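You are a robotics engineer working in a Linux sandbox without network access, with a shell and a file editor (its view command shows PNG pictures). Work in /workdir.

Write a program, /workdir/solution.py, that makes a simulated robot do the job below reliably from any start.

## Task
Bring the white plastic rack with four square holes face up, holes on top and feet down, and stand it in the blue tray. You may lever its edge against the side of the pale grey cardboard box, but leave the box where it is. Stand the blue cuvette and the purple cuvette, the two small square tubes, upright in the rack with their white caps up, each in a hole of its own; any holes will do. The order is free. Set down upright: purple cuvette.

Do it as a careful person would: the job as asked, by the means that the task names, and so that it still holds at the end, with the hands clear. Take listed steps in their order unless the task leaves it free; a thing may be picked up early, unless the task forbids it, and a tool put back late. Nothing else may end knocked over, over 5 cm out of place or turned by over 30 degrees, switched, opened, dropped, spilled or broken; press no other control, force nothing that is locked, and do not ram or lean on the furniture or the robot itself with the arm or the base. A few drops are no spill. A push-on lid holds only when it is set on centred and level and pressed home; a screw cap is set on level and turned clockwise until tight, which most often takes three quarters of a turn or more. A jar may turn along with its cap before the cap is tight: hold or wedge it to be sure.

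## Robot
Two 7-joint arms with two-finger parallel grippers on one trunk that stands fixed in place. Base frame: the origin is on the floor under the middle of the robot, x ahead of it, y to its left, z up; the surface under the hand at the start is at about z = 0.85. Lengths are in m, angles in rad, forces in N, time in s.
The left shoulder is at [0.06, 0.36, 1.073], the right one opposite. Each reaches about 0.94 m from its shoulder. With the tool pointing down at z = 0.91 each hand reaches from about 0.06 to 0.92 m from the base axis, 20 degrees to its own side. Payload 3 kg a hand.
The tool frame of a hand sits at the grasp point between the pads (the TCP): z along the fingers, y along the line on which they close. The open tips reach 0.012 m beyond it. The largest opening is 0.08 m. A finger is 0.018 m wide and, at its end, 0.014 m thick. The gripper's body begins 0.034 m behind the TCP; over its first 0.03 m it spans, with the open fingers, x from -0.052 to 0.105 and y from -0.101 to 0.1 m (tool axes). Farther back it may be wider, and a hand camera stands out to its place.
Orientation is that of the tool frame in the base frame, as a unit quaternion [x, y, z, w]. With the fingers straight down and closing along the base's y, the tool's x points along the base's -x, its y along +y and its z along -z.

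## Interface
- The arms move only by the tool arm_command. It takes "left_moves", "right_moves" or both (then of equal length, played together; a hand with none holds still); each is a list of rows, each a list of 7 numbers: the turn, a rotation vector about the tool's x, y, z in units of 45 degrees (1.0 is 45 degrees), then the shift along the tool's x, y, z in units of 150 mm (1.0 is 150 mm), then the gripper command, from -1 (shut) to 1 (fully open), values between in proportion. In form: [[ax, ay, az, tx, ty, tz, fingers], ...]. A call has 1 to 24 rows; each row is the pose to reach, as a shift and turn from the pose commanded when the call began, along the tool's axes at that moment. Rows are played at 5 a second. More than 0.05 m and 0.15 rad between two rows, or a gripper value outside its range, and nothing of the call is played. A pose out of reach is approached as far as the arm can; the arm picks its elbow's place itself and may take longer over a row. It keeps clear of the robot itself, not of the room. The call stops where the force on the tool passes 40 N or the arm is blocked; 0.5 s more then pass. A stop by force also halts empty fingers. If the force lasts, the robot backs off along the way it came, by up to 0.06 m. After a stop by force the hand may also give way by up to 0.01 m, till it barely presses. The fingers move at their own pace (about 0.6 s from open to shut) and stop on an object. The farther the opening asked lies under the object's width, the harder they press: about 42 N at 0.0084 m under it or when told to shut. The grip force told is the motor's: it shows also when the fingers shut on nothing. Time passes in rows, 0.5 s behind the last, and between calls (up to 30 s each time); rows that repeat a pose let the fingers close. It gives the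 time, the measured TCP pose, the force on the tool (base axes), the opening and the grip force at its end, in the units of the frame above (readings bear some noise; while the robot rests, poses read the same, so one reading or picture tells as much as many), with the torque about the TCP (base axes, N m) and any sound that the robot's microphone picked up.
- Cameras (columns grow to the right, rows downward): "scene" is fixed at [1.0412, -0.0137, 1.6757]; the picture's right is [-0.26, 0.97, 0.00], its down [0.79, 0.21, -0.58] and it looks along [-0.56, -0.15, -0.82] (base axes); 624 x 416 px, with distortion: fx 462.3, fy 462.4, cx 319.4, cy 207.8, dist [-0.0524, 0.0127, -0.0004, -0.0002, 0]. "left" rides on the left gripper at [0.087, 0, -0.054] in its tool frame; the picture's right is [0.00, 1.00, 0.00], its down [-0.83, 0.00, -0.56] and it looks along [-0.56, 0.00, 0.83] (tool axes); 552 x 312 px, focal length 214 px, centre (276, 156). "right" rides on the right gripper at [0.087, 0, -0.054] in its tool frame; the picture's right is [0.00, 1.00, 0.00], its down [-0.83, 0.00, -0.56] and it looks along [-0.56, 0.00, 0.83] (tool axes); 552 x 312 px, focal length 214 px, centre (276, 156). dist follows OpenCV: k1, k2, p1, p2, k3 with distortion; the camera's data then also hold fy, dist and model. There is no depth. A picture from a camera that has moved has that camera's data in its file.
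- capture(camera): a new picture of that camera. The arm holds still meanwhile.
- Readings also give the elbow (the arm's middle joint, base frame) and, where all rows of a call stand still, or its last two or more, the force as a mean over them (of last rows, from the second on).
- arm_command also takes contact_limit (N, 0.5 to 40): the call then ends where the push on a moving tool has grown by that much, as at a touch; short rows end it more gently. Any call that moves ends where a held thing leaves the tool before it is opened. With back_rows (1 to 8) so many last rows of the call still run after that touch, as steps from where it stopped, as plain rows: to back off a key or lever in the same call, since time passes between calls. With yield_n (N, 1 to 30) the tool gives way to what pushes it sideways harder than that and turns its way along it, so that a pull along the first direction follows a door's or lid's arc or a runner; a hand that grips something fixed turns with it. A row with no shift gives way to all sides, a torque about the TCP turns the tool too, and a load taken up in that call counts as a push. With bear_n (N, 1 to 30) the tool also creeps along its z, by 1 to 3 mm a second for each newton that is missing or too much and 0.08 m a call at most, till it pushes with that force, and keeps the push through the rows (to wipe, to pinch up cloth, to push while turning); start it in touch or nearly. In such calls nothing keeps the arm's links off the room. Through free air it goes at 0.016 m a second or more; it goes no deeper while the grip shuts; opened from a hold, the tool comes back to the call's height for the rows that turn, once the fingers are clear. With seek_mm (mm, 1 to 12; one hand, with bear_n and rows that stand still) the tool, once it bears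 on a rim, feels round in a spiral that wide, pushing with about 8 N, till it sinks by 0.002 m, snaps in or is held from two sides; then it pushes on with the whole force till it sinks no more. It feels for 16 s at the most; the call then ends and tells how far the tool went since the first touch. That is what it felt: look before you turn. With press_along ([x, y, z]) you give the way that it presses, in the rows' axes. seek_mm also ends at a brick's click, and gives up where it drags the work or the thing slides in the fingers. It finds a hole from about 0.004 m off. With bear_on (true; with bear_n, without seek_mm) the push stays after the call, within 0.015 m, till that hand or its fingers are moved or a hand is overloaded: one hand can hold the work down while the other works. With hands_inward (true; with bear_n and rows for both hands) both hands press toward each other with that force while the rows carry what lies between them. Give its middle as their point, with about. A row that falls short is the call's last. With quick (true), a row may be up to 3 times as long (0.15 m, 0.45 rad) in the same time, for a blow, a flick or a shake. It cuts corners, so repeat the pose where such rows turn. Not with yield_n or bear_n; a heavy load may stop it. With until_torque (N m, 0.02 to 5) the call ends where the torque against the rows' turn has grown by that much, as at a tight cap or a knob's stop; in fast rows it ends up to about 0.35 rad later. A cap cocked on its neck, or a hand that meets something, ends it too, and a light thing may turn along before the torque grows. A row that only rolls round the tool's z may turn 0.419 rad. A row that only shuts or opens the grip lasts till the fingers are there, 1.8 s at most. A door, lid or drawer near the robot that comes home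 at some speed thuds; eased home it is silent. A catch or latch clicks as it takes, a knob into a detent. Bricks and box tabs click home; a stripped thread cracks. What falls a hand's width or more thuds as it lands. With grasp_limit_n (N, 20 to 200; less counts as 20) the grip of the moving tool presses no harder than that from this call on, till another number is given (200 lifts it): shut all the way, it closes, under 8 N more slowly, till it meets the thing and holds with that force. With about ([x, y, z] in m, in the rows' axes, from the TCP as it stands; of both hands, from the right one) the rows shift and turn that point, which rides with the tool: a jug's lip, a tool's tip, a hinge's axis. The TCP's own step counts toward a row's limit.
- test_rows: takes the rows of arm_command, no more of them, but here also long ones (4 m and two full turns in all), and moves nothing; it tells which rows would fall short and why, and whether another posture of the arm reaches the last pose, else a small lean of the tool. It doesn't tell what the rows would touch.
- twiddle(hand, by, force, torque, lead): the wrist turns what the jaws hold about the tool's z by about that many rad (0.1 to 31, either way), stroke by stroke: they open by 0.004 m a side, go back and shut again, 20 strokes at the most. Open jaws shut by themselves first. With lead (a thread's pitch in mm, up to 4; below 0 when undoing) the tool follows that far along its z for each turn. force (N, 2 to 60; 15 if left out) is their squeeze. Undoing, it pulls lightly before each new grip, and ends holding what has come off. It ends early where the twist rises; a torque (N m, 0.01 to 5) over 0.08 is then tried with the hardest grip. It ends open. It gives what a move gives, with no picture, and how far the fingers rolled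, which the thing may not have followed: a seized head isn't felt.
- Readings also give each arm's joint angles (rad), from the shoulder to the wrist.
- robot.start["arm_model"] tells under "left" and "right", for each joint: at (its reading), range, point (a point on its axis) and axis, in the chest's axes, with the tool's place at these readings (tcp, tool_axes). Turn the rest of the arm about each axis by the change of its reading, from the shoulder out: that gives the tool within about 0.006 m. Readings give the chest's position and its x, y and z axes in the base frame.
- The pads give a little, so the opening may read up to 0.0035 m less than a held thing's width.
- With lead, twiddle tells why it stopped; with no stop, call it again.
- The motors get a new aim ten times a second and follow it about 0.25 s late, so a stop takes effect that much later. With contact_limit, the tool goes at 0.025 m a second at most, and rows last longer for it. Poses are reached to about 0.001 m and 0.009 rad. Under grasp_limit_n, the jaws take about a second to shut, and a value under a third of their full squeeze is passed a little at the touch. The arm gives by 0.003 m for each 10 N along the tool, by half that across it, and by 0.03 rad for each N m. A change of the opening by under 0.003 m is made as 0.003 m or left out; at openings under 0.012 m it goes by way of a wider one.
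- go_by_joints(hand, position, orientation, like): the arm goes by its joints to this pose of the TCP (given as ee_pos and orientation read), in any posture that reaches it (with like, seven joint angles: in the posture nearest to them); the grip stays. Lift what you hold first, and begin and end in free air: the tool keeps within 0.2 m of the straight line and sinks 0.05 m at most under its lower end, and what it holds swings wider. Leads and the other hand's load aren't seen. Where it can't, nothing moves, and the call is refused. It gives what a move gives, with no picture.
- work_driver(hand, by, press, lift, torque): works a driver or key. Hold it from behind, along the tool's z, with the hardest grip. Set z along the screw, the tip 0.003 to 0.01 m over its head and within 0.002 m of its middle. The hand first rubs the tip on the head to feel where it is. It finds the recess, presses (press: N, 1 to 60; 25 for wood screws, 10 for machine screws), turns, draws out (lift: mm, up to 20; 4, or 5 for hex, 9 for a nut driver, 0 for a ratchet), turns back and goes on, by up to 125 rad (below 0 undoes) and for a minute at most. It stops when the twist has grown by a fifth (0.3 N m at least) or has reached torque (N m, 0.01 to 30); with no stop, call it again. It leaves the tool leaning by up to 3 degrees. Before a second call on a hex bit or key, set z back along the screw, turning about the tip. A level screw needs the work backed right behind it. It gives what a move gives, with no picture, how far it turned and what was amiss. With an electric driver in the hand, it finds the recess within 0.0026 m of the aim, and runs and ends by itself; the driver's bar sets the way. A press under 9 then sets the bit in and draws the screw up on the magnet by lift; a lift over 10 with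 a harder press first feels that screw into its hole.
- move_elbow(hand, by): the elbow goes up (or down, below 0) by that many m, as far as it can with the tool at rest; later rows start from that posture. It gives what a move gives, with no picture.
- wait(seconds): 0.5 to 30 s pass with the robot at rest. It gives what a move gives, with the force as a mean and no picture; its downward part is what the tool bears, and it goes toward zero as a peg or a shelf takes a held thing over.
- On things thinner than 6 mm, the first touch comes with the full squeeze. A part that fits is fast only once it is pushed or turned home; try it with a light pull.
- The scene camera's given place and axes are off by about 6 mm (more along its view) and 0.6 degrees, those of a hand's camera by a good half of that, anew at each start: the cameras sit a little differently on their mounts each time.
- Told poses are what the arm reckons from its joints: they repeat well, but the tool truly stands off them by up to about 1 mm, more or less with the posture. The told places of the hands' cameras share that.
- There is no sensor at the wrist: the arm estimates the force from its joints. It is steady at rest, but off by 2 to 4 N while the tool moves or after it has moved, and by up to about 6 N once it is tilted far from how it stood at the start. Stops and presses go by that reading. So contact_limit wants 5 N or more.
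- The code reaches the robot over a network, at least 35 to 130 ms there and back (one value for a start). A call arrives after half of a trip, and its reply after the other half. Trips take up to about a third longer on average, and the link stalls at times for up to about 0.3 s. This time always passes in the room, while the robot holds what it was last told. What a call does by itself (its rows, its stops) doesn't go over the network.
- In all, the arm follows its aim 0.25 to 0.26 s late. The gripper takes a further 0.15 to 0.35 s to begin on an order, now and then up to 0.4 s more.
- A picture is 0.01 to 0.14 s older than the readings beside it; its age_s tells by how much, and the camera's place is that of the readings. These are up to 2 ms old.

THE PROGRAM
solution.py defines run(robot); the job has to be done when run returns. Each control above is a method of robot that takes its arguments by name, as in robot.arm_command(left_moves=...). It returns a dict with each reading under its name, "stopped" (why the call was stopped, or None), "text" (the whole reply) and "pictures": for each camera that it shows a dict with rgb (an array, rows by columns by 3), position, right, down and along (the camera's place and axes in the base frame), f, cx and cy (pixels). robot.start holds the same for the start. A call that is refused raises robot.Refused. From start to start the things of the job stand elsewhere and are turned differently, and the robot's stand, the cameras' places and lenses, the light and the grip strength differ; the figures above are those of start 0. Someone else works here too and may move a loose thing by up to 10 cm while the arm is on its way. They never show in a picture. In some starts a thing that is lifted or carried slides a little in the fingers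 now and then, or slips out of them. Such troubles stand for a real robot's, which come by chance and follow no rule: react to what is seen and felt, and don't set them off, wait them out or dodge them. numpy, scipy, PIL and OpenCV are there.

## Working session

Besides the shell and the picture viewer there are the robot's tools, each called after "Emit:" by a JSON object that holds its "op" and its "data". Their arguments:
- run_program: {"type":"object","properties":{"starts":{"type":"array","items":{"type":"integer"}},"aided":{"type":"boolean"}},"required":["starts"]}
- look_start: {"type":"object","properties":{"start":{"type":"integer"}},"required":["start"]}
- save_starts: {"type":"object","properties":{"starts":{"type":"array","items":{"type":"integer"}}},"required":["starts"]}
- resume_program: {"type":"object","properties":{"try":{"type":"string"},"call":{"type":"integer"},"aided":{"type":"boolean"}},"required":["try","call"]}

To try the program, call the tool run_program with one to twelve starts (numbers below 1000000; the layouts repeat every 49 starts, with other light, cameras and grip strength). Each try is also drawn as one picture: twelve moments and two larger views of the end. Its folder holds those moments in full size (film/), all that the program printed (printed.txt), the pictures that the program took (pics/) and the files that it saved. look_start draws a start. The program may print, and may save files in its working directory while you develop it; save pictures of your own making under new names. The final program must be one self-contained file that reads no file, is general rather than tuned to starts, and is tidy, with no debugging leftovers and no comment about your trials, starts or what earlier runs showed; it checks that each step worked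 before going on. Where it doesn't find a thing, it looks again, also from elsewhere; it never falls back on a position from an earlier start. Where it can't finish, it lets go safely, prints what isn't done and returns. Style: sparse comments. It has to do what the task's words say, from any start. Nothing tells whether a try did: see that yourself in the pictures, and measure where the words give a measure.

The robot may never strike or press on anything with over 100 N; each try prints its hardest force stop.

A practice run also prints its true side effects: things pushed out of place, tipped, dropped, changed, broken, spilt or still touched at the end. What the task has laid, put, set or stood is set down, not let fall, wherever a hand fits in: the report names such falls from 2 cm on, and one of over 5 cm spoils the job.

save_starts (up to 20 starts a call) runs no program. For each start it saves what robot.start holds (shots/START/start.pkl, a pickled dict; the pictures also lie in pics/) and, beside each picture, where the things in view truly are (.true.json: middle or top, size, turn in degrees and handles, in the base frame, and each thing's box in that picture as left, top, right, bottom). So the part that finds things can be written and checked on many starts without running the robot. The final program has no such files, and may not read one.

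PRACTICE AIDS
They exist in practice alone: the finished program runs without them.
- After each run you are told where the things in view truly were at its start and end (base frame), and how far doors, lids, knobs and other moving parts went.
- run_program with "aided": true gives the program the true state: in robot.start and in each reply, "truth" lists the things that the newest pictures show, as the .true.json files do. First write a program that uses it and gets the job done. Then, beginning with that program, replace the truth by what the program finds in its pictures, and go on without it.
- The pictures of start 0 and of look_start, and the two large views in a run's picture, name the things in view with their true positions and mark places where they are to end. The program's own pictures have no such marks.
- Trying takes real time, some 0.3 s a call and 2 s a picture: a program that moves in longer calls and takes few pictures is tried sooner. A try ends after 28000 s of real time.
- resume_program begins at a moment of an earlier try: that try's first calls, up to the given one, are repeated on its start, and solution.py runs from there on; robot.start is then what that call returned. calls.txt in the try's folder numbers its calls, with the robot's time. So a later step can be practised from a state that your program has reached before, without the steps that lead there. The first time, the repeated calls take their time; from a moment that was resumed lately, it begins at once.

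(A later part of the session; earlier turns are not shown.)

```bash
cd /workdir; cat parts/a_geo.py parts/b_shapes.py parts/c_vision.py
```

```text
"""Stands the cuvette rack in the tray and both cuvettes in the rack."""
import copy
import itertools
from collections import namedtuple

import cv2
import numpy as np
from scipy.spatial.transform import Rotation

TABLE = 0.85
X, Y, Z = np.eye(3)
rad = np.radians


class Setback(Exception):
    """A step did not work out; the scene has to be looked at anew, first where it happened."""

    def __init__(self, reason, where=None):
        super().__init__(reason)
        self.reason, self.where = reason, where


class Slip(Setback):
    """A held thing has left the fingers."""


# ---------------------------------------------------------------- geometry

def rot(vector):
    return Rotation.from_rotvec(np.reshape(vector, (-1, 3))).as_matrix().reshape(np.shape(vector) + (3,))


def rotvec(matrix):
    return Rotation.from_matrix(matrix.reshape(-1, 3, 3)).as_rotvec().reshape(matrix.shape[:-1])


def frame(R=np.eye(3), p=(0, 0, 0)):
    R, p = np.asarray(R, float), np.asarray(p, float)
    T = np.zeros(np.broadcast_shapes(R.shape[:-2], p.shape[:-1]) + (4, 4))
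    T[..., :3, :3], T[..., :3, 3], T[..., 3, 3] = R, p, 1
    return T


def inv(T):
    return np.linalg.inv(T)


def apply(T, points):
    return points @ np.swapaxes(T[..., :3, :3], -1, -2) + T[..., None, :3, 3]


def shifted(T, by):
    return frame(T[..., :3, :3], T[..., :3, 3] + by)


def nudged(T, step):
    """T shifted by step[:3] and turned about its own origin by step[3:], both in the outer axes."""
    return frame(rot(step[..., 3:]) @ T[..., :3, :3], T[..., :3, 3] + step[..., :3])


def change(A, B):
    """The step that nudges A to B."""
    return np.concatenate([B[..., :3, 3] - A[..., :3, 3],
                           rotvec(B[..., :3, :3] @ np.swapaxes(A[..., :3, :3], -1, -2))], -1)


def norm(v):
    return np.linalg.norm(v, axis=-1)


def unit(v):
    return v / np.maximum(norm(v), 1e-12)[..., None]


def swing(a, b):
    """The shortest turn that takes direction a to direction b."""
    axis = np.cross(a, b)
    return rot(unit(axis) * np.arctan2(norm(axis), np.sum(a * b, -1))[..., None])


def block(x, y, z):
    """A box between the given bounds in mm, as middle and half size in m."""
    bounds = np.array([b if np.ndim(b) else (-b, b) for b in (x, y, z)]) / 1000
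    return np.concatenate([bounds.mean(1), np.abs(bounds[:, 1] - bounds[:, 0]) / 2])


SIGNS = np.array(list(itertools.product((-1, 1), repeat=3)))


def corners(blocks):
    return (blocks[:, None, :3] + blocks[:, None, 3:] * SIGNS).reshape(-1, 3)


def pierced(eye, points, blocks):
    """Whether the segment from the eye to each point passes through one of the blocks."""
    ray = (points - eye)[:, None]
    ray = np.where(np.abs(ray) < 1e-9, 1e-9, ray)
    a = (blocks[:, :3] - blocks[:, 3:] - eye) / ray
    b = (blocks[:, :3] + blocks[:, 3:] - eye) / ray
    enter, leave = np.minimum(a, b).max(2), np.maximum(a, b).min(2)
    return ((enter < leave) & (enter < 1) & (leave > 0)).any(1)


def gaps(poses, blocks, obstacles):
    """For each pose, a lower bound of the distance between the carried blocks and the (pose, blocks) obstacles."""
    flat = poses.reshape(-1, 4, 4)
    least = np.full(len(flat), 0.1)
    span = norm(corners(blocks)).max()
    for place, solids in obstacles:
        M = inv(place) @ flat
        reach = norm(np.maximum(np.abs(M[:, None, :3, 3] - solids[:, :3]) - solids[:, 3:], 0)).min(1)
        close = np.flatnonzero(reach < span + 0.1)
        for part in np.array_split(close, len(close) // 500 + 1):
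            own = np.swapaxes(M[part, :3, :3], 1, 2)
            mixed = np.cross(np.eye(3)[:, None], own[:, None]).reshape(-1, 9, 3)
            axes = np.swapaxes(unit(np.concatenate([own * 0 + np.eye(3), own, mixed + 1e-6], 1)), 1, 2)
            apart = np.abs((apply(M[part], blocks[:, :3]) @ axes)[:, :, None] - (solids[:, :3] @ axes)[:, None])
            apart -= (blocks[:, 3:] @ np.abs(own @ axes))[:, :, None] + (solids[:, 3:] @ np.abs(axes))[:, None]
            least[part] = np.minimum(least[part], apart.max(3).min((1, 2)))
    return least.reshape(poses.shape[:-2])


def distances(points, obstacles):
    """How far each point is from the nearest obstacle."""
    return np.min([norm(np.maximum(np.abs(apply(inv(place), points)[..., None, :] - solids[:, :3]) - solids[:, 3:], 0))
                   .min(-1) for place, solids in obstacles], 0)


# ---------------------------------------------------------------- the things

WHITE, TRAY_BLUE, BLUE, PURPLE, CAP, TAPE, PALE, DARK = range(8)
HOLES = (-0.051, -0.017, 0.017, 0.051)
HOLE_FLOOR = -0.007
RACK_TOP = 0.010
TRAY_FLOOR = TABLE + 0.004
TUBE_END = 0.026
TUBE_SIDE = 0.0064
TUBES = ("purple", "blue")
CAP_UP = rot(-np.pi / 2 * Y)
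SEATS = frame(CAP_UP, [(x, 0, HOLE_FLOOR + TUBE_END) for x in HOLES])


def edge(middle, along, half, face_a, face_b, out, tone, step, least=2):
    """Sample points of an edge that shows while just one of its two faces is turned to the eye."""
    count = max(least, round(2 * half / step))
    at = (np.arange(count) + 0.5) / count * 2 - 1
    return [np.concatenate([middle + along * half * s, along, face_a, face_b, out, [tone]]) for s in at]


def outline(solid, tone, step, trim, skip=0 * X, least=2):
    samples = []
    for i in range(3):
        for a, b in itertools.product((-1, 1), repeat=2):
            A, B = a * np.eye(3)[(i + 1) % 3], b * np.eye(3)[(i + 2) % 3]
            if solid[3 + i] > 0.003 and max(A @ skip, B @ skip) < 0.5:
                samples += edge(solid[:3] + (A + B) * solid[3:], np.eye(3)[i], solid[3 + i] - trim,
                                A, B, A + B, tone, step, 2 if i == 0 else least)
    return samples


class Shape:
    """Solids hide and collide, samples trace the edges; probes (point in mm, tone) serve the first search,
    which puts the first probe at the given levels over the bench."""

    def __init__(self, solids, samples, probes, levels, grid, rolls, noise):
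        self.solids = np.array(solids)
        samples = np.array(samples)
        self.point, self.along, self.face_a, self.face_b, self.out = np.split(samples[:, :15], 5, 1)
        self.tone = samples[:, 15].astype(int)
        self.probes = [(np.array(p) / 1000, tone) for p, tone in probes]
        self.levels, self.grid, self.rolls, self.noise = levels, grid, rolls, noise
        self.corners = corners(self.solids)
        self.size = norm(self.corners).max()


def rack_shape():
    solids = [block(68.5, 16, 10)] + [block((s * 68.3, s * 75.8), 36, (-10, -5.3)) for s in (-1, 1)]
    samples = [s for solid in solids for s in outline(solid, WHITE, 0.006, 0.002)]
    for x in HOLES:
        for side in (X, -X, Y, -Y):
            samples += edge(x * X + RACK_TOP * Z + side * 0.00785, np.cross(Z, side), 0.006,
                            Z, 0 * Z, -side, WHITE, 0.004)
    probes = [((x, 0, 0), PALE) for x in (-64, -34, 0, 34, 64)]
    probes += [((x, y, 0), DARK) for x in (-40, 20) for y in (-34, 34)]
    return Shape(solids, samples, probes, (0.010, 0.022), 0.007, 16, 1.0)


def tube_shape(tone):
    samples = outline(block((-25.7, 7.3), 5.8, 5.8), tone, 0.003, 0.001, skip=X, least=5)
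    samples += outline(block((19, 25.7), 6.3, 6.3), CAP, 0.003, 0.001, skip=-X, least=5)
    for side in (Y, -Y, Z, -Z):
        across = np.cross(X, side)
        samples += edge(0.0073 * X + 0.0058 * side, across, 0.005, side, 0 * Z, X, tone, 0.002)
        samples += edge(0.019 * X + 0.0063 * side, across, 0.005, side, 0 * Z, -X, CAP, 0.003)
    probes = [((0, 0, 0), tone), ((22, 0, 0), PALE), ((-10, 0, 0), tone), ((-20, 0, 0), tone), ((15, 0, 0), PALE)]
    return Shape([block(26, 6.4, 6.4)], samples, probes, (0.007, 0.012, 0.019, 0.027, 0.036), 0.003, 4, 1.2)


def tray_shape():
    solids = [block(110, 70, (-8, -4))]
    solids += [block((s * 106, s * 110), 70, 8) for s in (-1, 1)]
    solids += [block(110, (s * 66, s * 70), 8) for s in (-1, 1)]
    samples = []
    for side, reach, half in ((X, 0.11, 0.056), (-X, 0.11, 0.056), (Y, 0.07, 0.096), (-Y, 0.07, 0.096)):
        samples += edge(side * reach + 0.0075 * Z, np.cross(Z, side), half, Z, 0 * Z, side, TRAY_BLUE, 0.006)
    probes = [((x, y, 0), TRAY_BLUE) for x in (-90, -50, 0, 50, 90) for y in (-50, 0, 50)]
    return Shape(solids, samples, probes, (0.008,), 0.008, 0, 2.5)


def box_shape():
    solid = block(90, 69.8, 60)
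    probes = [((x, 0, 60), TAPE) for x in (0, -80, -40, 40, 80)]
    probes += [((x, y, 60), PALE) for x in (-80, 80) for y in (-60, 60)]
    return Shape([solid], outline(solid, WHITE, 0.008, 0.004), probes, (0.120,), 0.008, 0, 1.0)


SHAPES = {"box": box_shape(), "tray": tray_shape(), "rack": rack_shape(),
          "purple": tube_shape(PURPLE), "blue": tube_shape(BLUE)}


def finger_blocks(width):
    gap = width * 500
    return np.array([b for s in (-1, 1) for b in (
        block(9, (s * gap, s * (gap + 14.5)), (-5, 12)),
        block(10.5, (s * (gap + 7), s * (gap + 21)), (-14, -5)),
        block(11, (s * (gap + 7), s * (gap + 27)), (-36, -14)))])


PALM = np.array([
    block(24, 104, (-60, -34)), block(32, 104, (-105, -60)), block(48, 104, (-165, -105)),
    block((-53, -30), 16, (-80, -44)), block((30, 85), 8, (-100, -65)),
    block((72, 95), 14, (-80, -47)), block((90, 107), 14, (-80, -60))])
PAD = 0.005 * Z


# ---------------------------------------------------------------- seeing

CONTRAST = np.array([0.2, 0.35, 0.45, 0.5, 0.2])
BLOOM = np.array([0.2, 0.5, 0.0, 0.0, 0.1])


def ramp(value, low, high):
    return np.clip((value - low) / (high - low), 0, 1)


def lookup(image, uv):
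    """Bilinear samples of an image at any array of pixel positions."""
    flat = np.clip(uv, -5, 2000).reshape(-1, 2).astype(np.float32)
    padded = np.pad(flat, ((0, 1024 - len(flat) % 1024), (0, 0))).reshape(-1, 1024, 2)
    values = cv2.remap(image, padded, None, cv2.INTER_LINEAR, borderMode=cv2.BORDER_REPLICATE)
    return values.reshape((-1,) + image.shape[2:])[:len(flat)].reshape(uv.shape[:-1] + image.shape[2:])


class View:
    """A picture of a hand's camera, with a map for each tone that the things show."""

    def __init__(self, hand, picture, tool, width):
        self.hand, self.tool = hand, tool
        axes = np.array([picture["right"], picture["down"], picture["along"]]).T
        self.told = frame(Rotation.from_matrix(axes).as_matrix(), picture["position"])
        self.f, self.centre = picture["f"], np.array([picture["cx"], picture["cy"]]) - 0.5
        self.rgb = np.asarray(picture["rgb"], np.float32)[..., :3]
        self.free = np.zeros(self.rgb.shape[:2], np.float32)
        self.free[3:-3, 3:-3] = 1
        self.free = self.without(self.free, finger_blocks(width), inv(self.told) @ tool, 0.002)
        self.tones = self.tone_maps()
        self.edge_tones = self.tones[..., :CAP].copy()
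        self.soft_tones = cv2.GaussianBlur(self.edge_tones, (0, 0), 1.3)

    def tone_maps(self):
        rgb = cv2.GaussianBlur(self.rgb, (0, 0), 0.6)
        high, low = rgb.max(2), rgb.min(2)
        grey = rgb[(high - low < 0.22 * high) & (high < 235) & (low > 25)]
        if len(grey) < 500:
            grey = np.full((1, 3), 70.0)
        cast = np.median(grey / grey.mean(1, keepdims=True), 0)
        bench = float(np.clip(np.percentile(grey.mean(1), 30), 40, 100))
        r, g, b = np.moveaxis(rgb / cast.astype(np.float32), 2, 0)
        blueness = ramp((b - r) / (b + r + 0.4 * bench), 0.06, 0.2)
        pale = ramp(r / bench, 1.45, 2.0) * (1 - blueness)
        return np.dstack([
            r / 255,
            ramp((b - r) / bench, 0.15, 1.15),
            blueness * (1 - 0.8 * ramp(r / bench, 0.7, 1.5)),
            ramp((np.minimum(r, b) - g) / (g + 0.5 * bench), 0.03, 0.2),
            r / 255,
            ramp((r - b) / (r + b + 0.4 * bench), 0.08, 0.2) * ramp(g / bench, 1.0, 1.4),
            pale,
            1 - pale]).astype(np.float32)

    def pixels(self, points):
        return self.centre + self.f * points[..., :2] / np.maximum(points[..., 2:], 0.01)

    def without(self, mask, solids, M, margin):
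        mask = mask.copy()
        for solid in solids + np.repeat([0, margin], 3):
            points = apply(M, corners(solid[None]))
            if points[:, 2].max() > 0.02:
                cv2.fillConvexPoly(mask, cv2.convexHull(np.round(self.pixels(points)).astype(np.int32)), 0)
        return mask

    def nearest(self, uv):
        rows, columns = self.free.shape
        return np.clip(uv[..., 1] + 0.5, 0, rows - 1).astype(int), np.clip(uv[..., 0] + 0.5, 0, columns - 1).astype(int)

    def trace(self, shape, M, pick=slice(None)):
        """Edge samples of a shape at poses M in the camera's frame: points, outward normals, which show."""
        R = M[..., :3, :3]
        sight = -np.einsum("...ji,...j->...i", R, M[..., :3, 3])[..., None, :] - shape.point[pick]
        shows = (np.sum(sight * shape.face_a[pick], -1) > 0) != (np.sum(sight * shape.face_b[pick], -1) > 0)
        plane = np.cross(shape.along[pick], sight)
        plane *= np.sign(np.sum(plane * shape.out[pick], -1))[..., None]
        points = apply(M, shape.point[pick])
        return points, unit(plane @ np.swapaxes(R[..., :2, :], -1, -2)), shows & (points[..., 2] > 0.03)

    def match(self, shape, M, others, reach):
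        """Looks along the normal of each visible edge sample for the edge in the picture."""
        points, normal, shows = self.trace(shape, M)
        uv = self.pixels(points)
        shows &= lookup(self.free, uv) > 0.99
        beside = points + np.pad(normal, ((0, 0), (0, 1))) * points[:, 2:] * 1.5 / self.f
        back = inv(M)
        plain = ~shape.face_b.any(1) | (len(shape.solids) == 1)
        shows &= plain | ~pierced(back[:3, 3], apply(back, beside * 3), shape.solids)
        for other, place in others:
            back = inv(place)
            shows &= ~pierced(back[:3, 3], apply(back, points * 0.98), other.solids + [0, 0, 0, .001, .001, .001])
        index = np.flatnonzero(shows)
        uv, normal = uv[index], normal[index]
        at = np.arange(-reach - 1.5, reach + 1.6, 0.25)
        line = uv[:, None] + at[:, None] * normal[:, None]
        side = 0.7 * normal[:, None, ::-1] * [1, -1]
        colour = (lookup(self.rgb, line + side) + lookup(self.rgb, line - side)) / 2
        tone = np.take_along_axis(lookup(self.edge_tones, line), shape.tone[index, None, None] % CAP, 2)[..., 0]
        slope = norm(colour[:, 8:] - colour[:, :-8])[:, 1:-1]
        before, here, after = slope[:, :-2], slope[:, 1:-1], slope[:, 2:]
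        drop = (tone[:, :-12] - tone[:, 12:]) / CONTRAST[shape.tone[index]][:, None]
        drop = np.where(shape.tone[index, None] == CAP, np.maximum(drop, -0.7 * drop), drop)
        strength = ramp(drop, 0.1, 1) * ((here >= before) & (here > after) & (here > 10))
        best = np.argmax(strength * here ** 0.3 * np.exp(-(at[6:-6] / reach) ** 2), 1)
        row = np.arange(len(index))
        before, here, after = before[row, best], here[row, best], after[row, best]
        offset = at[6:-6][best] + 0.125 * (after - before) / np.maximum(2 * here - before - after, 1e-6)
        return index, uv + np.clip(offset, -reach, reach)[:, None] * normal, normal, strength[row, best]

    def misses(self, shape, M, matched):
        """Pixel distances of the matched samples from their edges, and their slope in the camera's frame."""
        index, found, normal, _ = matched
        points = apply(M, shape.point[index])
        depth = np.maximum(points[:, 2:], 0.01)
        slope = np.hstack([normal, -np.sum(normal * points[:, :2], 1, keepdims=True) / depth]) * self.f / depth
        miss = np.sum((self.pixels(points) - found) * normal, 1) + BLOOM[shape.tone[index]]
        return miss, points, slope

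    def edge_support(self, shape, M, pick):
        """A quick, tolerant measure of how well each of many poses explains the picture: sum and count."""
        points, normal, shows = self.trace(shape, M, pick)
        uv, tone = self.pixels(points), shape.tone[pick]
        inner, outer = self.nearest(uv - 1.8 * normal), self.nearest(uv + 1.8 * normal)
        shows &= self.free[outer] > 0
        drop = (self.soft_tones[inner + (tone % CAP,)] - self.soft_tones[outer + (tone % CAP,)]) / CONTRAST[tone]
        return (np.tanh(0.6 * drop) * shows).sum(-1), shows.sum(-1)
```

```bash
cd /workdir; cat parts/d_scene.py parts/e_arm.py
```

```text
Fit = namedtuple("Fit", "pose share count")


def spread(shift, turn, flat=False):
    """Standard deviations of a pose; a flat thing keeps its height and its lean."""
    return np.array([shift, shift, 0.0003 if flat else shift, 0.003 if flat else turn, 0.003 if flat else turn, turn])


def directions(count):
    k = np.arange(count) + 0.5
    height, around = 1 - 2 * k / count, k * np.pi * (3 - 5 ** 0.5)
    return np.column_stack([around, np.arcsin(height)])


def levelled(T):
    """A lying cuvette's pose, rolled so that two of its sides are upright."""
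    if abs(T[2, 0]) > 0.94:
        return T
    side = unit(np.cross(Z, T[:3, 0]))
    return frame(np.column_stack([T[:3, 0], side, np.cross(T[:3, 0], side)]), T[:3, 3])


class Scene:
    """Where the things lie, and how the hands' cameras sit on their mounts."""

    def __init__(self):
        self.pose = {}
        self.mount = {"left": np.eye(4), "right": np.eye(4)}
        self.random = np.random.default_rng(0)

    def camera(self, view):
        return view.told @ self.mount[view.hand]

    def floor(self, point):
        if "tray" in self.pose and (np.abs(apply(inv(self.pose["tray"]), point[None])[0, :2]) < (0.106, 0.066)).all():
            return TRAY_FLOOR
        return TABLE

    def flattened(self, name, T):
        """The pose laid flat on the bench or in the tray, if it is that close to it."""
        if name in TUBES:
            T = levelled(T)
        axis = T[:3, np.argmax(np.abs(T[2, :3]))]
        axis = axis * np.sign(axis[2])
        flat = frame(swing(axis, Z) @ T[:3, :3], T[:3, 3])
        floor = TABLE if name in ("box", "tray") else self.floor(T[:3, 3])
        gap = apply(flat, SHAPES[name].corners)[:, 2].min() - floor
        close = abs(gap) < 0.003 and axis[2] > np.cos(rad(8 if name in TUBES else 2.5))
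        return shifted(flat, -gap * Z) if close or name in ("box", "tray") else None

    def is_flat(self, name, T):
        flat = self.flattened(name, T)
        return flat is not None and norm(change(T, flat)[3:]) < 0.02 and abs(T[2, 3] - flat[2, 3]) < 0.0015

    def hole_under(self, T):
        """The number of the hole in which a cuvette at this pose stands cap up, or None."""
        if "rack" not in self.pose:
            return None
        T = inv(self.pose["rack"]) @ T
        off = np.abs(T[:3, 3] - TUBE_END * T[:3, 0] - (SEATS[:, :3, 3] - TUBE_END * Z)).max(1)
        return int(off.argmin()) if off.min() < 0.006 and T[2, 0] > np.cos(rad(16)) else None

    def matches(self, name, poses, view, camera, reach):
        back = inv(camera)
        others = [(SHAPES[n], back @ T) for n, T in {**self.pose, **poses}.items() if n != name]
        return view.match(SHAPES[name], back @ poses[name], others, reach)

    def adjust(self, views, poses, spreads, reaches, calibrate=False):
        """Fits poses, and if asked the camera's mount, to the edges in the views."""
        names, hand = list(poses), views[0].hand
        mount = self.mount[hand]
        sigma = np.concatenate([spreads[n] for n in names] + [spread(0.003, 0.006) if calibrate else spread(1e-5, 1e-5)]
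                               + [spread(0.0004, 0.001) if len(views) > 1 else spread(1e-5, 1e-5)] * len(views))
        state = np.zeros((len(sigma) // 6, 6))
        if calibrate:
            state[len(names)], mount = change(np.eye(4), mount), np.eye(4)

        def current():
            return ({n: nudged(poses[n], state[i]) for i, n in enumerate(names)},
                    [v.told @ nudged(mount, state[len(names)] + own) for v, own in zip(views, state[len(names) + 1:])])

        for reach in reaches:
            now, cameras = current()
            found = [(k, i, self.matches(n, now, v, cameras[k], reach))
                     for k, v in enumerate(views) for i, n in enumerate(names)]
            for _ in range(3):
                now, cameras = current()
                normal, pull = np.diag(sigma ** -2.0), state.ravel() / sigma ** 2
                for k, i, matched in found:
                    shape, T, camera = SHAPES[names[i]], now[names[i]], cameras[k]
                    miss, points, slope = views[k].misses(shape, inv(camera) @ T, matched)
                    outer = slope @ camera[:3, :3].T
                    J = np.zeros((len(miss),) + state.shape)
                    J[:, i] = np.hstack([outer, np.cross(apply(camera, points) - T[:3, 3], outer)])
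                    J[:, len(names)] = J[:, len(names) + 1 + k] = -np.hstack([slope, np.cross(points, slope)])
                    J = J.reshape(len(miss), len(sigma))
                    weight = matched[3] / (1 + (miss / (0.3 * reach)) ** 2) ** 2 / (0.5 * shape.noise) ** 2
                    normal += J.T @ (J * weight[:, None])
                    pull += J.T @ (miss * weight)
                state -= np.linalg.solve(normal, pull).reshape(state.shape)
        if calibrate:
            self.mount[hand] = nudged(mount, state[len(names)])
        return current()[0]

    def fit(self, name, T, views, sigma, reaches=(5, 3, 2)):
        return self.adjust(views, {name: T}, {name: sigma}, reaches)[name]

    def quality(self, name, T, views):
        """The share of a thing's visible edges that the views bear out, and how many samples are visible."""
        shape, good, count = SHAPES[name], 0.0, 0
        for view in views:
            camera = self.camera(view)
            matched = self.matches(name, {name: T}, view, camera, 2.5)
            miss = view.misses(shape, inv(camera) @ T, matched)[0]
            good += np.sum(ramp(matched[3], 0, 0.5) * (1 - ramp(np.abs(miss) / shape.noise, 0.7, 1.5)))
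            count += len(miss)
        return good / (count + 3), count

    def likeness(self, views, masks, points, tone):
        total, count = 0.15, 0.3
        for view, mask in zip(views, masks):
            seen = apply(inv(self.camera(view)), points)
            at = view.nearest(view.pixels(seen))
            usable = mask[at] * (seen[..., 2] > 0.03)
            total, count = total + view.tones[at + (tone,)] * usable, count + usable
        return total / count

    def masks(self, views, names):
        masks = [view.free for view in views]
        for name in names:
            if name in self.pose:
                masks = [v.without(m, SHAPES[name].solids, inv(self.camera(v)) @ self.pose[name], 0.002)
                         for v, m in zip(views, masks)]
        return masks

    def rough_poses(self, name, views):
        """Poses at which the views show the thing's tones."""
        shape = SHAPES[name]
        masks = self.masks(views, [] if name == "box" else ["box", "rack"] if name == "tray" else ["box"])
        axes = np.arange(0.28, 1.02, shape.grid), np.arange(-0.62, 0.26, shape.grid), TABLE + np.array(shape.levels)
        grid = np.stack(np.meshgrid(*axes), -1).reshape(-1, 3)
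        anchor, tone = shape.probes[0]
        like = self.likeness(views, masks, grid, tone)
        if name == "rack":
            around = [self.likeness(views, masks, grid + 0.04 * d, DARK) for d in (X, -X, Y, -Y)]
            like = like * ramp(np.mean(around, 0), 0.1, 0.4)
        order = np.argsort(-like)[:1500]
        grid = grid[order[like[order] > 0.56]]
        angles = np.column_stack([rad(np.arange(0, 360, 6)), np.zeros(60)])
        if shape.rolls:
            angles = np.vstack([angles, directions(700 if name == "rack" else 260)])
        turns = Rotation.from_euler("ZY", angles).as_matrix()
        if name == "rack":
            turns = turns[turns[:, 2, 0] > -0.06]
        scores = sum(self.likeness(views, masks, grid[:, None] + turns @ (point - anchor), tone)
                     for point, tone in shape.probes)
        lowest = grid[:, None, 2] + np.minimum(turns[:, 2] @ (shape.probes[1][0] - anchor), -0.022 * turns[:, 2, 0])
        if name in TUBES:
            scores = scores * (lowest > TABLE + 0.002)
        i, j = np.unravel_index(np.argsort(-scores, None)[:700], scores.shape)
        poses = frame(turns[j], grid[i] - turns[j] @ anchor)
        period = np.pi / 2 if name in TUBES else 2 * np.pi
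        rolls = frame(rot(np.outer(np.arange(max(shape.rolls, 1)) * period / max(shape.rolls, 1), X)))
        return (poses[:, None] @ rolls).reshape(-1, 4, 4)

    def support(self, name, poses, views):
        shape = SHAPES[name]
        pick = self.random.permutation(len(shape.point))[:150] if len(poses) > 3000 else slice(None)
        sums = [np.concatenate([view.edge_support(shape, inv(self.camera(view)) @ part, pick)
                                for part in np.array_split(poses, len(poses) // 1000 + 1)], 1) for view in views]
        total, count = np.sum(sums, 0)
        return total / (count + 12 * len(views))

    def distinct(self, name, poses, scores, count):
        kept, shape = [], SHAPES[name]
        for T in poses[np.argsort(-scores)[:600]]:
            if not any(norm(T[:3, 3] - U[:3, 3]) < 0.12 * shape.size and abs(T[:3, 0] @ U[:3, 0]) > 0.985
                       and T[:3, 2] @ U[:3, 2] > 0.85 for U in kept):
                kept.append(T)
            if len(kept) == count:
                break
        return np.array(kept)

    def judged(self, name, T, views, sigma, reaches):
        T = self.fit(name, T, views, sigma, reaches)
        return Fit(T, *self.quality(name, T, views))

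    def settle(self, name, T, views):
        """The best fit near a rough pose; flat on its ground or seated in a hole if the views allow it."""
        shape = SHAPES[name]
        free = self.judged(name, T, views, spread(0.006, 0.006 / shape.size, not shape.rolls), (5, 3, 2, 2))
        holes = {self.hole_under(T), self.hole_under(free.pose)} - {None} if name in TUBES else ()
        resting = [self.judged(name, self.pose["rack"] @ SEATS[hole], views, spread(0.0008, 0.04), (3, 2))
                   for hole in holes]
        flat = self.flattened(name, free.pose)
        if flat is not None:
            resting.append(self.judged(name, flat, views, spread(0.004, 0.1, True), (3, 2)))
        best = max(resting, key=lambda fit: fit.share, default=free)
        return best if best.share > free.share - (0.12 if name in TUBES else 0.06) else free

    def candidates(self, name, views):
        shape = SHAPES[name]
        poses = self.rough_poses(name, views)
        if not len(poses):
            return []
        poses = self.distinct(name, poses, self.support(name, poses, views), 12)
        for scale in (0.004, 0.003, 0.002, 0.001):
            scale *= 0.6 if name in TUBES else 1
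            sigma = spread(scale, scale / shape.size) * (1 if shape.rolls else np.array([1, 1, 0, 0, 0, 1]))
            steps = self.random.normal(size=(len(poses), 40, 6)) * sigma
            steps[:, 0] = 0
            tried = nudged(np.repeat(poses, 40, 0), steps.reshape(-1, 6))
            scores = self.support(name, tried, views).reshape(-1, 40)
            poses = tried.reshape(-1, 40, 4, 4)[np.arange(len(poses)), scores.argmax(1)]
        return list(self.distinct(name, poses, scores.max(1), 4))

    def seek(self, name, views):
        """Searches the whole bench for a thing: the best fit, or None."""
        poses = self.candidates(name, views)
        if name == "rack":
            poses += [T @ frame(rot(np.pi * X)) for T in poses[:2]]
        if name in TUBES and "rack" in self.pose and self.pose["rack"][2, 2] > 0.9:
            poses += list(self.pose["rack"] @ SEATS)
        fits = [self.settle(name, T, views) for T in poses]
        return max(fits, key=lambda fit: fit.share * fit.count / (fit.count + 10 * len(views)), default=None)

    def calibrate(self, views, trust=False):
        """Fits the camera's mount, and unless they are trusted the things' places too, to views of a still scene."""
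        spreads = {n: spread(0.0007, 0.003) if trust else spread(0.005, 0.1, self.is_flat(n, T))
                   for n, T in self.pose.items()}
        poses = self.adjust(views, self.pose, spreads, (7, 5, 3, 2, 2), calibrate=True)
        if not trust:
            self.pose = poses

    def polish(self, name, T, views, sigma):
        """Climbs to the best supported pose nearby by random trials."""
        poses = T[None]
        for scale in (1, 0.6, 0.3, 0.15):
            steps = self.random.normal(size=(480, 6)) * sigma * scale
            steps[:len(poses)] = 0
            tried = nudged(np.resize(poses, (480, 4, 4)), steps)
            poses = tried[np.argsort(-self.support(name, tried, views))[:8]]
        return poses[0]

    def refit(self, name, view):
        """The fit of a thing to one more view."""
        T, shape = self.pose[name], SHAPES[name]
        flat = self.is_flat(name, T)
        sigma = spread(0.003, 0.003 / shape.size, True) if flat else spread(0.0015, 0.03)
        near = self.judged(name, T, [view], sigma, (4, 2.5, 2))
        if near.share < 0.75 and near.count > 15:
            far = self.judged(name, self.polish(name, T, [view], sigma * (2 if flat else 1)), [view], sigma, (3, 2))
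            if far.share > near.share + 0.1 and far.count > 0.7 * near.count:
                return far
        return near

    def in_hand(self, name, grip, view):
        """The fit of a held thing in the tool's frame; it can only slide and turn between the pads."""
        local, views, home = Scene(), [copy.copy(view)], np.eye(4)
        local.mount, views[0].told = self.mount, inv(view.tool @ grip) @ view.told
        across = np.abs(grip[1, :3]) > 0.9
        fixed = across | (X > 0) & (name in TUBES) & (abs(unit(views[0].told[:3, 3])[0]) > 0.9)
        kept = np.concatenate([np.where(fixed, 0.0004, 0.0012), np.where(across, 0.015, 0.006)])
        slid = np.concatenate([np.where(fixed, 0.0004, 0.005), np.where(across, 0.15, 0.006)])
        best = near = local.judged(name, home, views, kept, (5, 3, 2))
        if near.share < 0.8:
            starts = [local.polish(name, home, views, slid * scale) for scale in (1, 2)]
            if not fixed[0]:
                shifts = frame(p=np.outer(np.linspace(-1, 1, 101) * SHAPES[name].solids[0, 3], X))
                poses = np.concatenate([T @ shifts for T in [home] + starts])
                starts += list(local.distinct(name, poses, local.support(name, poses, views), 5))
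            fits = [local.judged(name, T, views, slid, (4, 2.5, 2)) for T in starts]
            fits = [fit for fit in fits if fit.share > max(near.share + 0.15, 0.68)
                    and distances(PAD[None], [(grip @ fit.pose, SHAPES[name].solids[:1])])[0] < 0.01]
            best = max(fits + [near], key=lambda fit: fit.count * (fit.share - 0.45))
        return best._replace(pose=grip @ best.pose)


# ---------------------------------------------------------------- the arms

DOWN = np.diag([-1.0, 1.0, -1.0])
LINK_RADIUS = 0.075


def pointing(point, yaw=0.0, tilt=0.0):
    """The tool at a point, turned by yaw about the vertical and tilted forward, in degrees."""
    return frame(rot(rad(yaw) * Z) @ rot(-rad(tilt) * Y) @ DOWN, point)


def yaw_and_lean(T):
    lean = swing(-Z, T[..., :3, 2])
    twist = np.swapaxes(lean, -1, -2) @ T[..., :3, :3] @ DOWN
    return np.arctan2(twist[..., 1, 0], twist[..., 0, 0]), (rotvec(lean)[..., None, :] @ twist)[..., 0, :]


def between(A, B, shares, long_way=False):
    """Poses from A to B that turn about the vertical, the short or the long way, while their lean changes evenly."""
    (yaw, lean), (end_yaw, end_lean) = yaw_and_lean(A), yaw_and_lean(B)
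    turn = (end_yaw - yaw + np.pi) % (2 * np.pi) - np.pi
    if long_way:
        turn -= np.copysign(2 * np.pi, turn)
    s = np.asarray(shares)[:, None]
    R = rot((yaw + s * turn) * Z) @ rot(lean + s * (end_lean - lean)) @ DOWN
    return frame(R, A[:3, 3] + s * (B[:3, 3] - A[:3, 3]))


def spaced(start, path, step, turn):
    """The path with poses added or left out, so that rows are about evenly long."""
    path = np.concatenate([start[None], path])
    steps = change(path[:-1], path[1:])
    lengths = np.maximum(np.maximum(norm(steps[:, :3]) / step, norm(steps[:, 3:]) / turn), 1e-9)
    ends = np.cumsum(lengths)
    at = np.linspace(0, ends[-1], int(ends[-1]) + 2)[1:]
    i = np.minimum(np.searchsorted(ends, at), len(ends) - 1)
    return nudged(path[i], steps[i] * (1 - (ends[i] - at) / lengths[i])[:, None])


class Arm:
    """The kinematics of one arm, for many postures at a time."""

    def __init__(self, model, chest):
        self.at, self.limits = np.array(model["at"]), np.array(model["range"])
        self.limits[3, 0] = max(self.limits[3, 0], 0.55)
        self.points = apply(chest, np.array(model["point"]))
        self.axes = unit(np.array(model["axis"]) @ chest[:3, :3].T)
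        self.tool = chest @ frame(rot(rotvec(np.array(model["tool_axes"]).T)), model["tcp"])

    def forward(self, q):
        turns = rot((q - self.at)[..., None] * self.axes)
        moves = frame(turns, self.points - (turns @ self.points[..., None])[..., 0])
        for i in range(1, 7):
            moves[:, i] = moves[:, i - 1] @ moves[:, i]
        R = moves[..., :3, :3]
        points = (R @ self.points[..., None])[..., 0] + moves[..., :3, 3]
        return moves[:, 6] @ self.tool, points, (R @ self.axes[..., None])[..., 0]

    def solve(self, goals, q, rounds):
        """Steps from postures q toward the goals, easing away from the joints' ends; the postures and their misses."""
        low, high = self.limits.T
        for _ in range(rounds):
            tool, points, axes = self.forward(q)
            miss = change(tool, goals) * [1, 1, 1, 0.3, 0.3, 0.3]
            miss *= np.minimum(1, 0.12 / np.maximum(norm(miss), 1e-9))[:, None]
            J = np.concatenate([np.cross(axes, tool[:, None, :3, 3] - points), 0.3 * axes], 2)
            ease = np.maximum(low + 0.4 - q, 0) - np.maximum(q - high + 0.4, 0)
            give = np.where(np.minimum(q - low, high - q) < 0.01, 0.1, 1.0)[..., None] * J
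            ease *= 0.4
            rest = miss - np.sum(J * ease[..., None], 1)
            step = give @ np.linalg.solve(np.swapaxes(J, 1, 2) @ give + 2e-4 * np.eye(6), rest[..., None])
            q = np.clip(q + ease + step[..., 0], low, high)
        return q, norm(change(self.forward(q)[0], goals) * [1, 1, 1, 0.3, 0.3, 0.3])

    def margin(self, q, miss):
        low, high = self.limits.T
        return np.where(miss < 0.004, np.minimum(q - low, high - q).min(-1), -1)

    def reach(self, goals):
        """An easy posture for each goal, and how far it stays from the joints' ends (below 0: out of reach)."""
        away = goals[:, :3, 3] - 0.2 * goals[:, :3, 2] - self.points[0]
        q = np.tile([0, 0.1, 0, 2.0, 0, 1.2, 0], (len(goals), 1))
        q[:, 0] = np.arctan2(away[:, 1], away[:, 0]) * self.axes[0, 2]
        roll = (yaw_and_lean(goals)[0] - yaw_and_lean(self.forward(q)[0])[0]) * -self.axes[0, 2]
        middle = self.limits[6].mean()
        q[:, 6] = (roll - middle + np.pi) % (2 * np.pi) - np.pi + middle
        q, miss = self.solve(goals, np.clip(q, *self.limits.T), 22)
        return q, self.margin(q, miss)

    def follow(self, paths, q):
        """Postures along several paths of equal length, and each path's least margin."""
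        q, postures, margins = np.tile(q, (len(paths), 1)), [], []
        for k in range(paths.shape[1]):
            q, miss = self.solve(paths[:, k], q, 3)
            postures.append(q)
            margins.append(self.margin(q, miss))
        return np.stack(postures, 1), np.stack(margins, 1)

    def link_gaps(self, q, obstacles):
        points = self.forward(q.reshape(-1, 7))[1]
        links = points[:, None, 3] + np.linspace(0, 1, 5)[:, None] * (points[:, None, 4] - points[:, None, 3])
        return (distances(links, obstacles).min(1) - LINK_RADIUS).reshape(q.shape[:-1])
```

```bash
cd /workdir; cat parts/f_hands.py
```

```text
# ---------------------------------------------------------------- moving

PARKED = {"left": pointing((0.35, 0.45, 1.3)), "right": pointing((0.38, -0.46, 1.22))}
BENCH = (frame(p=(0.6, 0, TABLE)), block(1500, 1500, (-100, 0))[None])
OPEN = 0.08

Load = namedtuple("Load", "name grip opening")


def other(hand):
    return "left" if hand == "right" else "right"


def backed(tool, by):
    return shifted(tool, -by * tool[..., :3, 2])


def bonus(value, enough):
    return np.minimum(value / enough, 1)


def near(A, B, shift, turn):
    step = change(A, B)
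    return (norm(step[..., :3]) < shift) & (norm(step[..., 3:]) < turn)


def thickness(name, grip):
    return 2 * np.abs(grip[1, :3]) @ SHAPES[name].solids[0, 3:]


class Hands:
    """The robot's two hands: what they hold, where they can go and how they get there."""

    def __init__(self, robot, scene):
        self.robot, self.scene, self.now = robot, scene, robot.start
        chest = frame(np.array(self.now["chest axes"]).T, self.now["chest position"])
        self.arms = {hand: Arm(self.now["arm_model"][hand], chest) for hand in PARKED}
        self.opening = {hand: OPEN for hand in PARKED}
        self.held = {}
        self.shunned = []
        self.left_bound = 0.21

    def tool(self, hand):
        return frame(Rotation.from_quat(self.now[hand + "_orientation"]).as_matrix(), self.now[hand + "_ee_pos"])

    def width(self, hand):
        return self.now[hand + "_width"]

    def joints(self, hand):
        return np.array(self.now[hand + "_joint angles"])

    def capture(self, hand):
        return View(hand, self.robot.capture(camera=hand)["pictures"][hand], self.tool(hand), self.width(hand))

    def command(self, control, **arguments):
        """Runs one of the robot's controls and checks the grips; why it stopped early, or None."""
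        try:
            self.now = control(**arguments)
        except self.robot.Refused as refusal:
            raise Setback(f"the robot refuses a move: {refusal}")
        for hand, load in list(self.held.items()):
            if self.width(hand) < thickness(load.name, load.grip) - 0.004 or self.now[hand + "_finger_force"] < 2:
                self.opening[hand] = self.held.pop(hand).opening
                raise Slip(f"the {load.name} has left the fingers", self.tool(hand)[:3, 3])
        return self.now["stopped"]

    def rows(self, hand, base, path):
        local = inv(base) @ path
        fingers = np.full(len(path), np.clip(self.opening[hand] / 0.04 - 1, -1, 1))
        return np.column_stack([rotvec(local[:, :3, :3]) / rad(45), local[:, :3, 3] / 0.15, fingers])

    def play(self, hand, path, **options):
        base = self.tool(hand)
        while len(path):
            rows = self.rows(hand, base, path[:24])
            rows = rows[:max(1, np.cumprod(norm(rows[:, :3]) < 3.6).sum())]
            stopped = self.command(self.robot.arm_command, **{hand + "_moves": rows.tolist()}, **options)
            if stopped:
                return stopped
            base, path = path[len(rows) - 1], path[len(rows):]
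        return None

    def slide(self, hand, goal, step=0.02, **options):
        return self.play(hand, spaced(self.tool(hand), goal[None], step, 0.1), **options)

    def trim(self, hand, goal, within=0.0007):
        for _ in range(2):
            if not near(self.tool(hand), goal, within, 8 * within) and self.slide(hand, goal):
                break
        if not near(self.tool(hand), goal, 0.004, 0.05):
            raise Setback("the hand falls short of its goal")

    def approach(self, hand, goal):
        """Moves slowly, ready to stop at a touch."""
        if not self.slide(hand, goal, 0.005, contact_limit=9):
            self.trim(hand, goal)
        elif not near(self.tool(hand), goal, 0.003, 0.05):
            raise Setback("the hand met something on its way")

    def set_fingers(self, hand, opening, **options):
        self.opening[hand] = opening
        self.play(hand, np.array([self.tool(hand)] * 4), **options)

    def floors(self):
        tray = [(self.scene.pose["tray"], SHAPES["tray"].solids[:1])] if "tray" in self.scene.pose else []
        return [BENCH] + tray

    def obstacles(self, hand, without=()):
        """The things, the bench's left part, where the instrument stands, and the other hand."""
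        things = [(T, SHAPES[n].solids[n == "tray":]) for n, T in self.scene.pose.items() if n not in without]
        instrument = frame(p=(0.47, self.left_bound, TABLE)), block((0, 800), (0, 600), (0, 285))[None]
        return things + [instrument, (self.tool(other(hand)), self.bulk(other(hand))[0][1])]

    def bulk(self, hand, opening=None, load=None):
        """The blocks of a hand, and of a load, each with their pose in the tool's frame."""
        parts = [(np.eye(4), np.vstack([PALM, finger_blocks(self.width(hand) if opening is None else opening)]))]
        return parts + ([(load.grip, SHAPES[load.name].solids)] if load else [])

    def rate(self, hand, tools, opening, obstacles, spare=1):
        """How good each pose is for closing or opening the fingers there; -inf where it is not possible."""
        merit = np.full(len(tools), -np.inf)
        fingers, palm_room = finger_blocks(opening), 0.002 + 0.003 * spare
        palm_gap = gaps(tools, PALM, obstacles + self.floors())
        i = np.flatnonzero((palm_gap > palm_room) & (gaps(tools, fingers, self.floors()) > 0))
        way = np.array([backed(tools[i], by) for by in (0, 0.015, 0.03, 0.05)])
        finger_gap = gaps(way, fingers, obstacles).min(0)
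        palm_gap = np.minimum(palm_gap[i], gaps(way[2:], PALM, obstacles + self.floors()).min(0))
        free = (finger_gap > 0.0015 * spare) & (palm_gap > palm_room)
        i, finger_gap, palm_gap = i[free], finger_gap[free], palm_gap[free]
        if len(i):
            q, margin = self.arms[hand].reach(tools[i])
            link_gap = self.arms[hand].link_gaps(q, obstacles + [BENCH])
            value = bonus(finger_gap, 0.008) + 2 * bonus(palm_gap, 0.02) + bonus(margin, 0.4) + bonus(link_gap, 0.05)
            value -= sum(near(failed, tools[i], 0.012, 0.25) for failed in self.shunned)
            merit[i] = np.where((margin > 0.03 + 0.05 * spare) & (link_gap > 0.005 * spare), value, -np.inf)
        return merit

    def route(self, hand, start, q, goal, then, bulk, obstacles):
        """A clear way from start to goal from which the poses in then are in reach: path and last posture, or None."""
        paths, costs = [], []
        low, high = start[2, 3], goal[2, 3]
        for long_way in (False, True):
            line = between(start, goal, np.linspace(0, 1, 33), long_way)
            across = between(start, goal, np.clip(np.linspace(-1 / 6, 7 / 6, 33), 0, 1), long_way)
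            paths.append(line)
            costs.append(0.4 * long_way)
            for rise, (path, knee) in itertools.product((0, 0.03, 0.07, 0.12, 0.19), ((across, 4), (line, 9))):
                path, top = path.copy(), max(low, high) + rise
                path[:, 2, 3] = np.interp(np.arange(33), (0, knee, 32 - knee, 32), (low, top, top, high))
                paths.append(path)
                costs.append(0.4 * long_way + 0.05 + 3 * rise * len(bulk))
        paths, obstacles = np.array(paths), obstacles + self.floors()
        gap = np.min([gaps(paths @ place, blocks, obstacles) for place, blocks in bulk], 0)
        clear = (gap.min(1) > min(0.012, gap[0, 0] - 0.001, gap[0, -1] - 0.001)) & (gap[0, -1] > 0.001)
        if not clear.any():
            return None
        paths, costs, gap = paths[clear], np.array(costs)[clear], gap[clear]
        postures, margins = self.arms[hand].follow(np.concatenate([paths, np.tile(then, (len(paths), 1, 1, 1))], 1), q)
        link_gap = self.arms[hand].link_gaps(postures, obstacles)
        merit = 3 * bonus(gap, 0.04).mean(1) + 2 * bonus(gap.min(1), 0.025) + bonus(margins.min(1), 0.2) - costs
        merit[(margins[:, 2:].min(1) < 0) | (margins[:, 32:].min(1) < 0.02) | (link_gap[:, 2:].min(1) < 0)] = -np.inf
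        best = np.argmax(merit)
        return (paths[best, 1:], postures[best, -1]) if np.isfinite(merit[best]) else None

    def in_reach(self, hand, path):
        path = path[np.unique(np.linspace(0, len(path) - 1, 24).round().astype(int))]
        try:
            reply = self.robot.test_rows(**{hand + "_moves": self.rows(hand, self.tool(hand), path).tolist()})
        except self.robot.Refused:
            return False
        return "fall short" not in reply["text"]

    def way_to(self, hand, goal, then=None, opening=None):
        """A path from where the hand is to the goal, which the robot confirms to be in reach, or None."""
        then = goal[None] if then is None else then
        found = self.route(hand, self.tool(hand), self.joints(hand), goal, then,
                           self.bulk(hand, opening, self.held.get(hand)), self.obstacles(hand))
        return found[0] if found and self.in_reach(hand, np.concatenate([found[0], then])) else None

    def go(self, hand, path):
        careful = hand in self.held
        stopped = self.play(hand, spaced(self.tool(hand), path, 0.02 if careful else 0.035, 0.1 if careful else 0.13))
        if stopped:
            raise Setback(f"the arm was stopped: {stopped}")
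        self.trim(hand, path[-1], 0.002)

    def travel(self, hand, goal):
        path = self.way_to(hand, goal, opening=max(self.opening[hand], self.width(hand)))
        if path is not None:
            self.go(hand, path)
        return path is not None

    def rise(self, hand, height):
        tool = self.tool(hand)
        if tool[2, 3] < height - 0.005:
            self.slide(hand, shifted(tool, (height - tool[2, 3]) * Z))

    def park(self, hand, afresh=False):
        """Takes a hand out of the way; afresh also brings the arm back into its easiest posture."""
        goal = PARKED[hand]
        if not near(self.tool(hand), goal, 0.02, 0.05) and not self.travel(hand, goal):
            self.rise(hand, 1.25)
            afresh = True
        easy = self.arms[hand].reach(goal[None])[0][0]
        if afresh and np.abs(easy - self.joints(hand)).max() > 0.3:
            self.command(self.robot.go_by_joints, hand=hand, position=goal[:3, 3].tolist(), like=easy.tolist(),
                         orientation=Rotation.from_matrix(goal[:3, :3]).as_quat().tolist())
```

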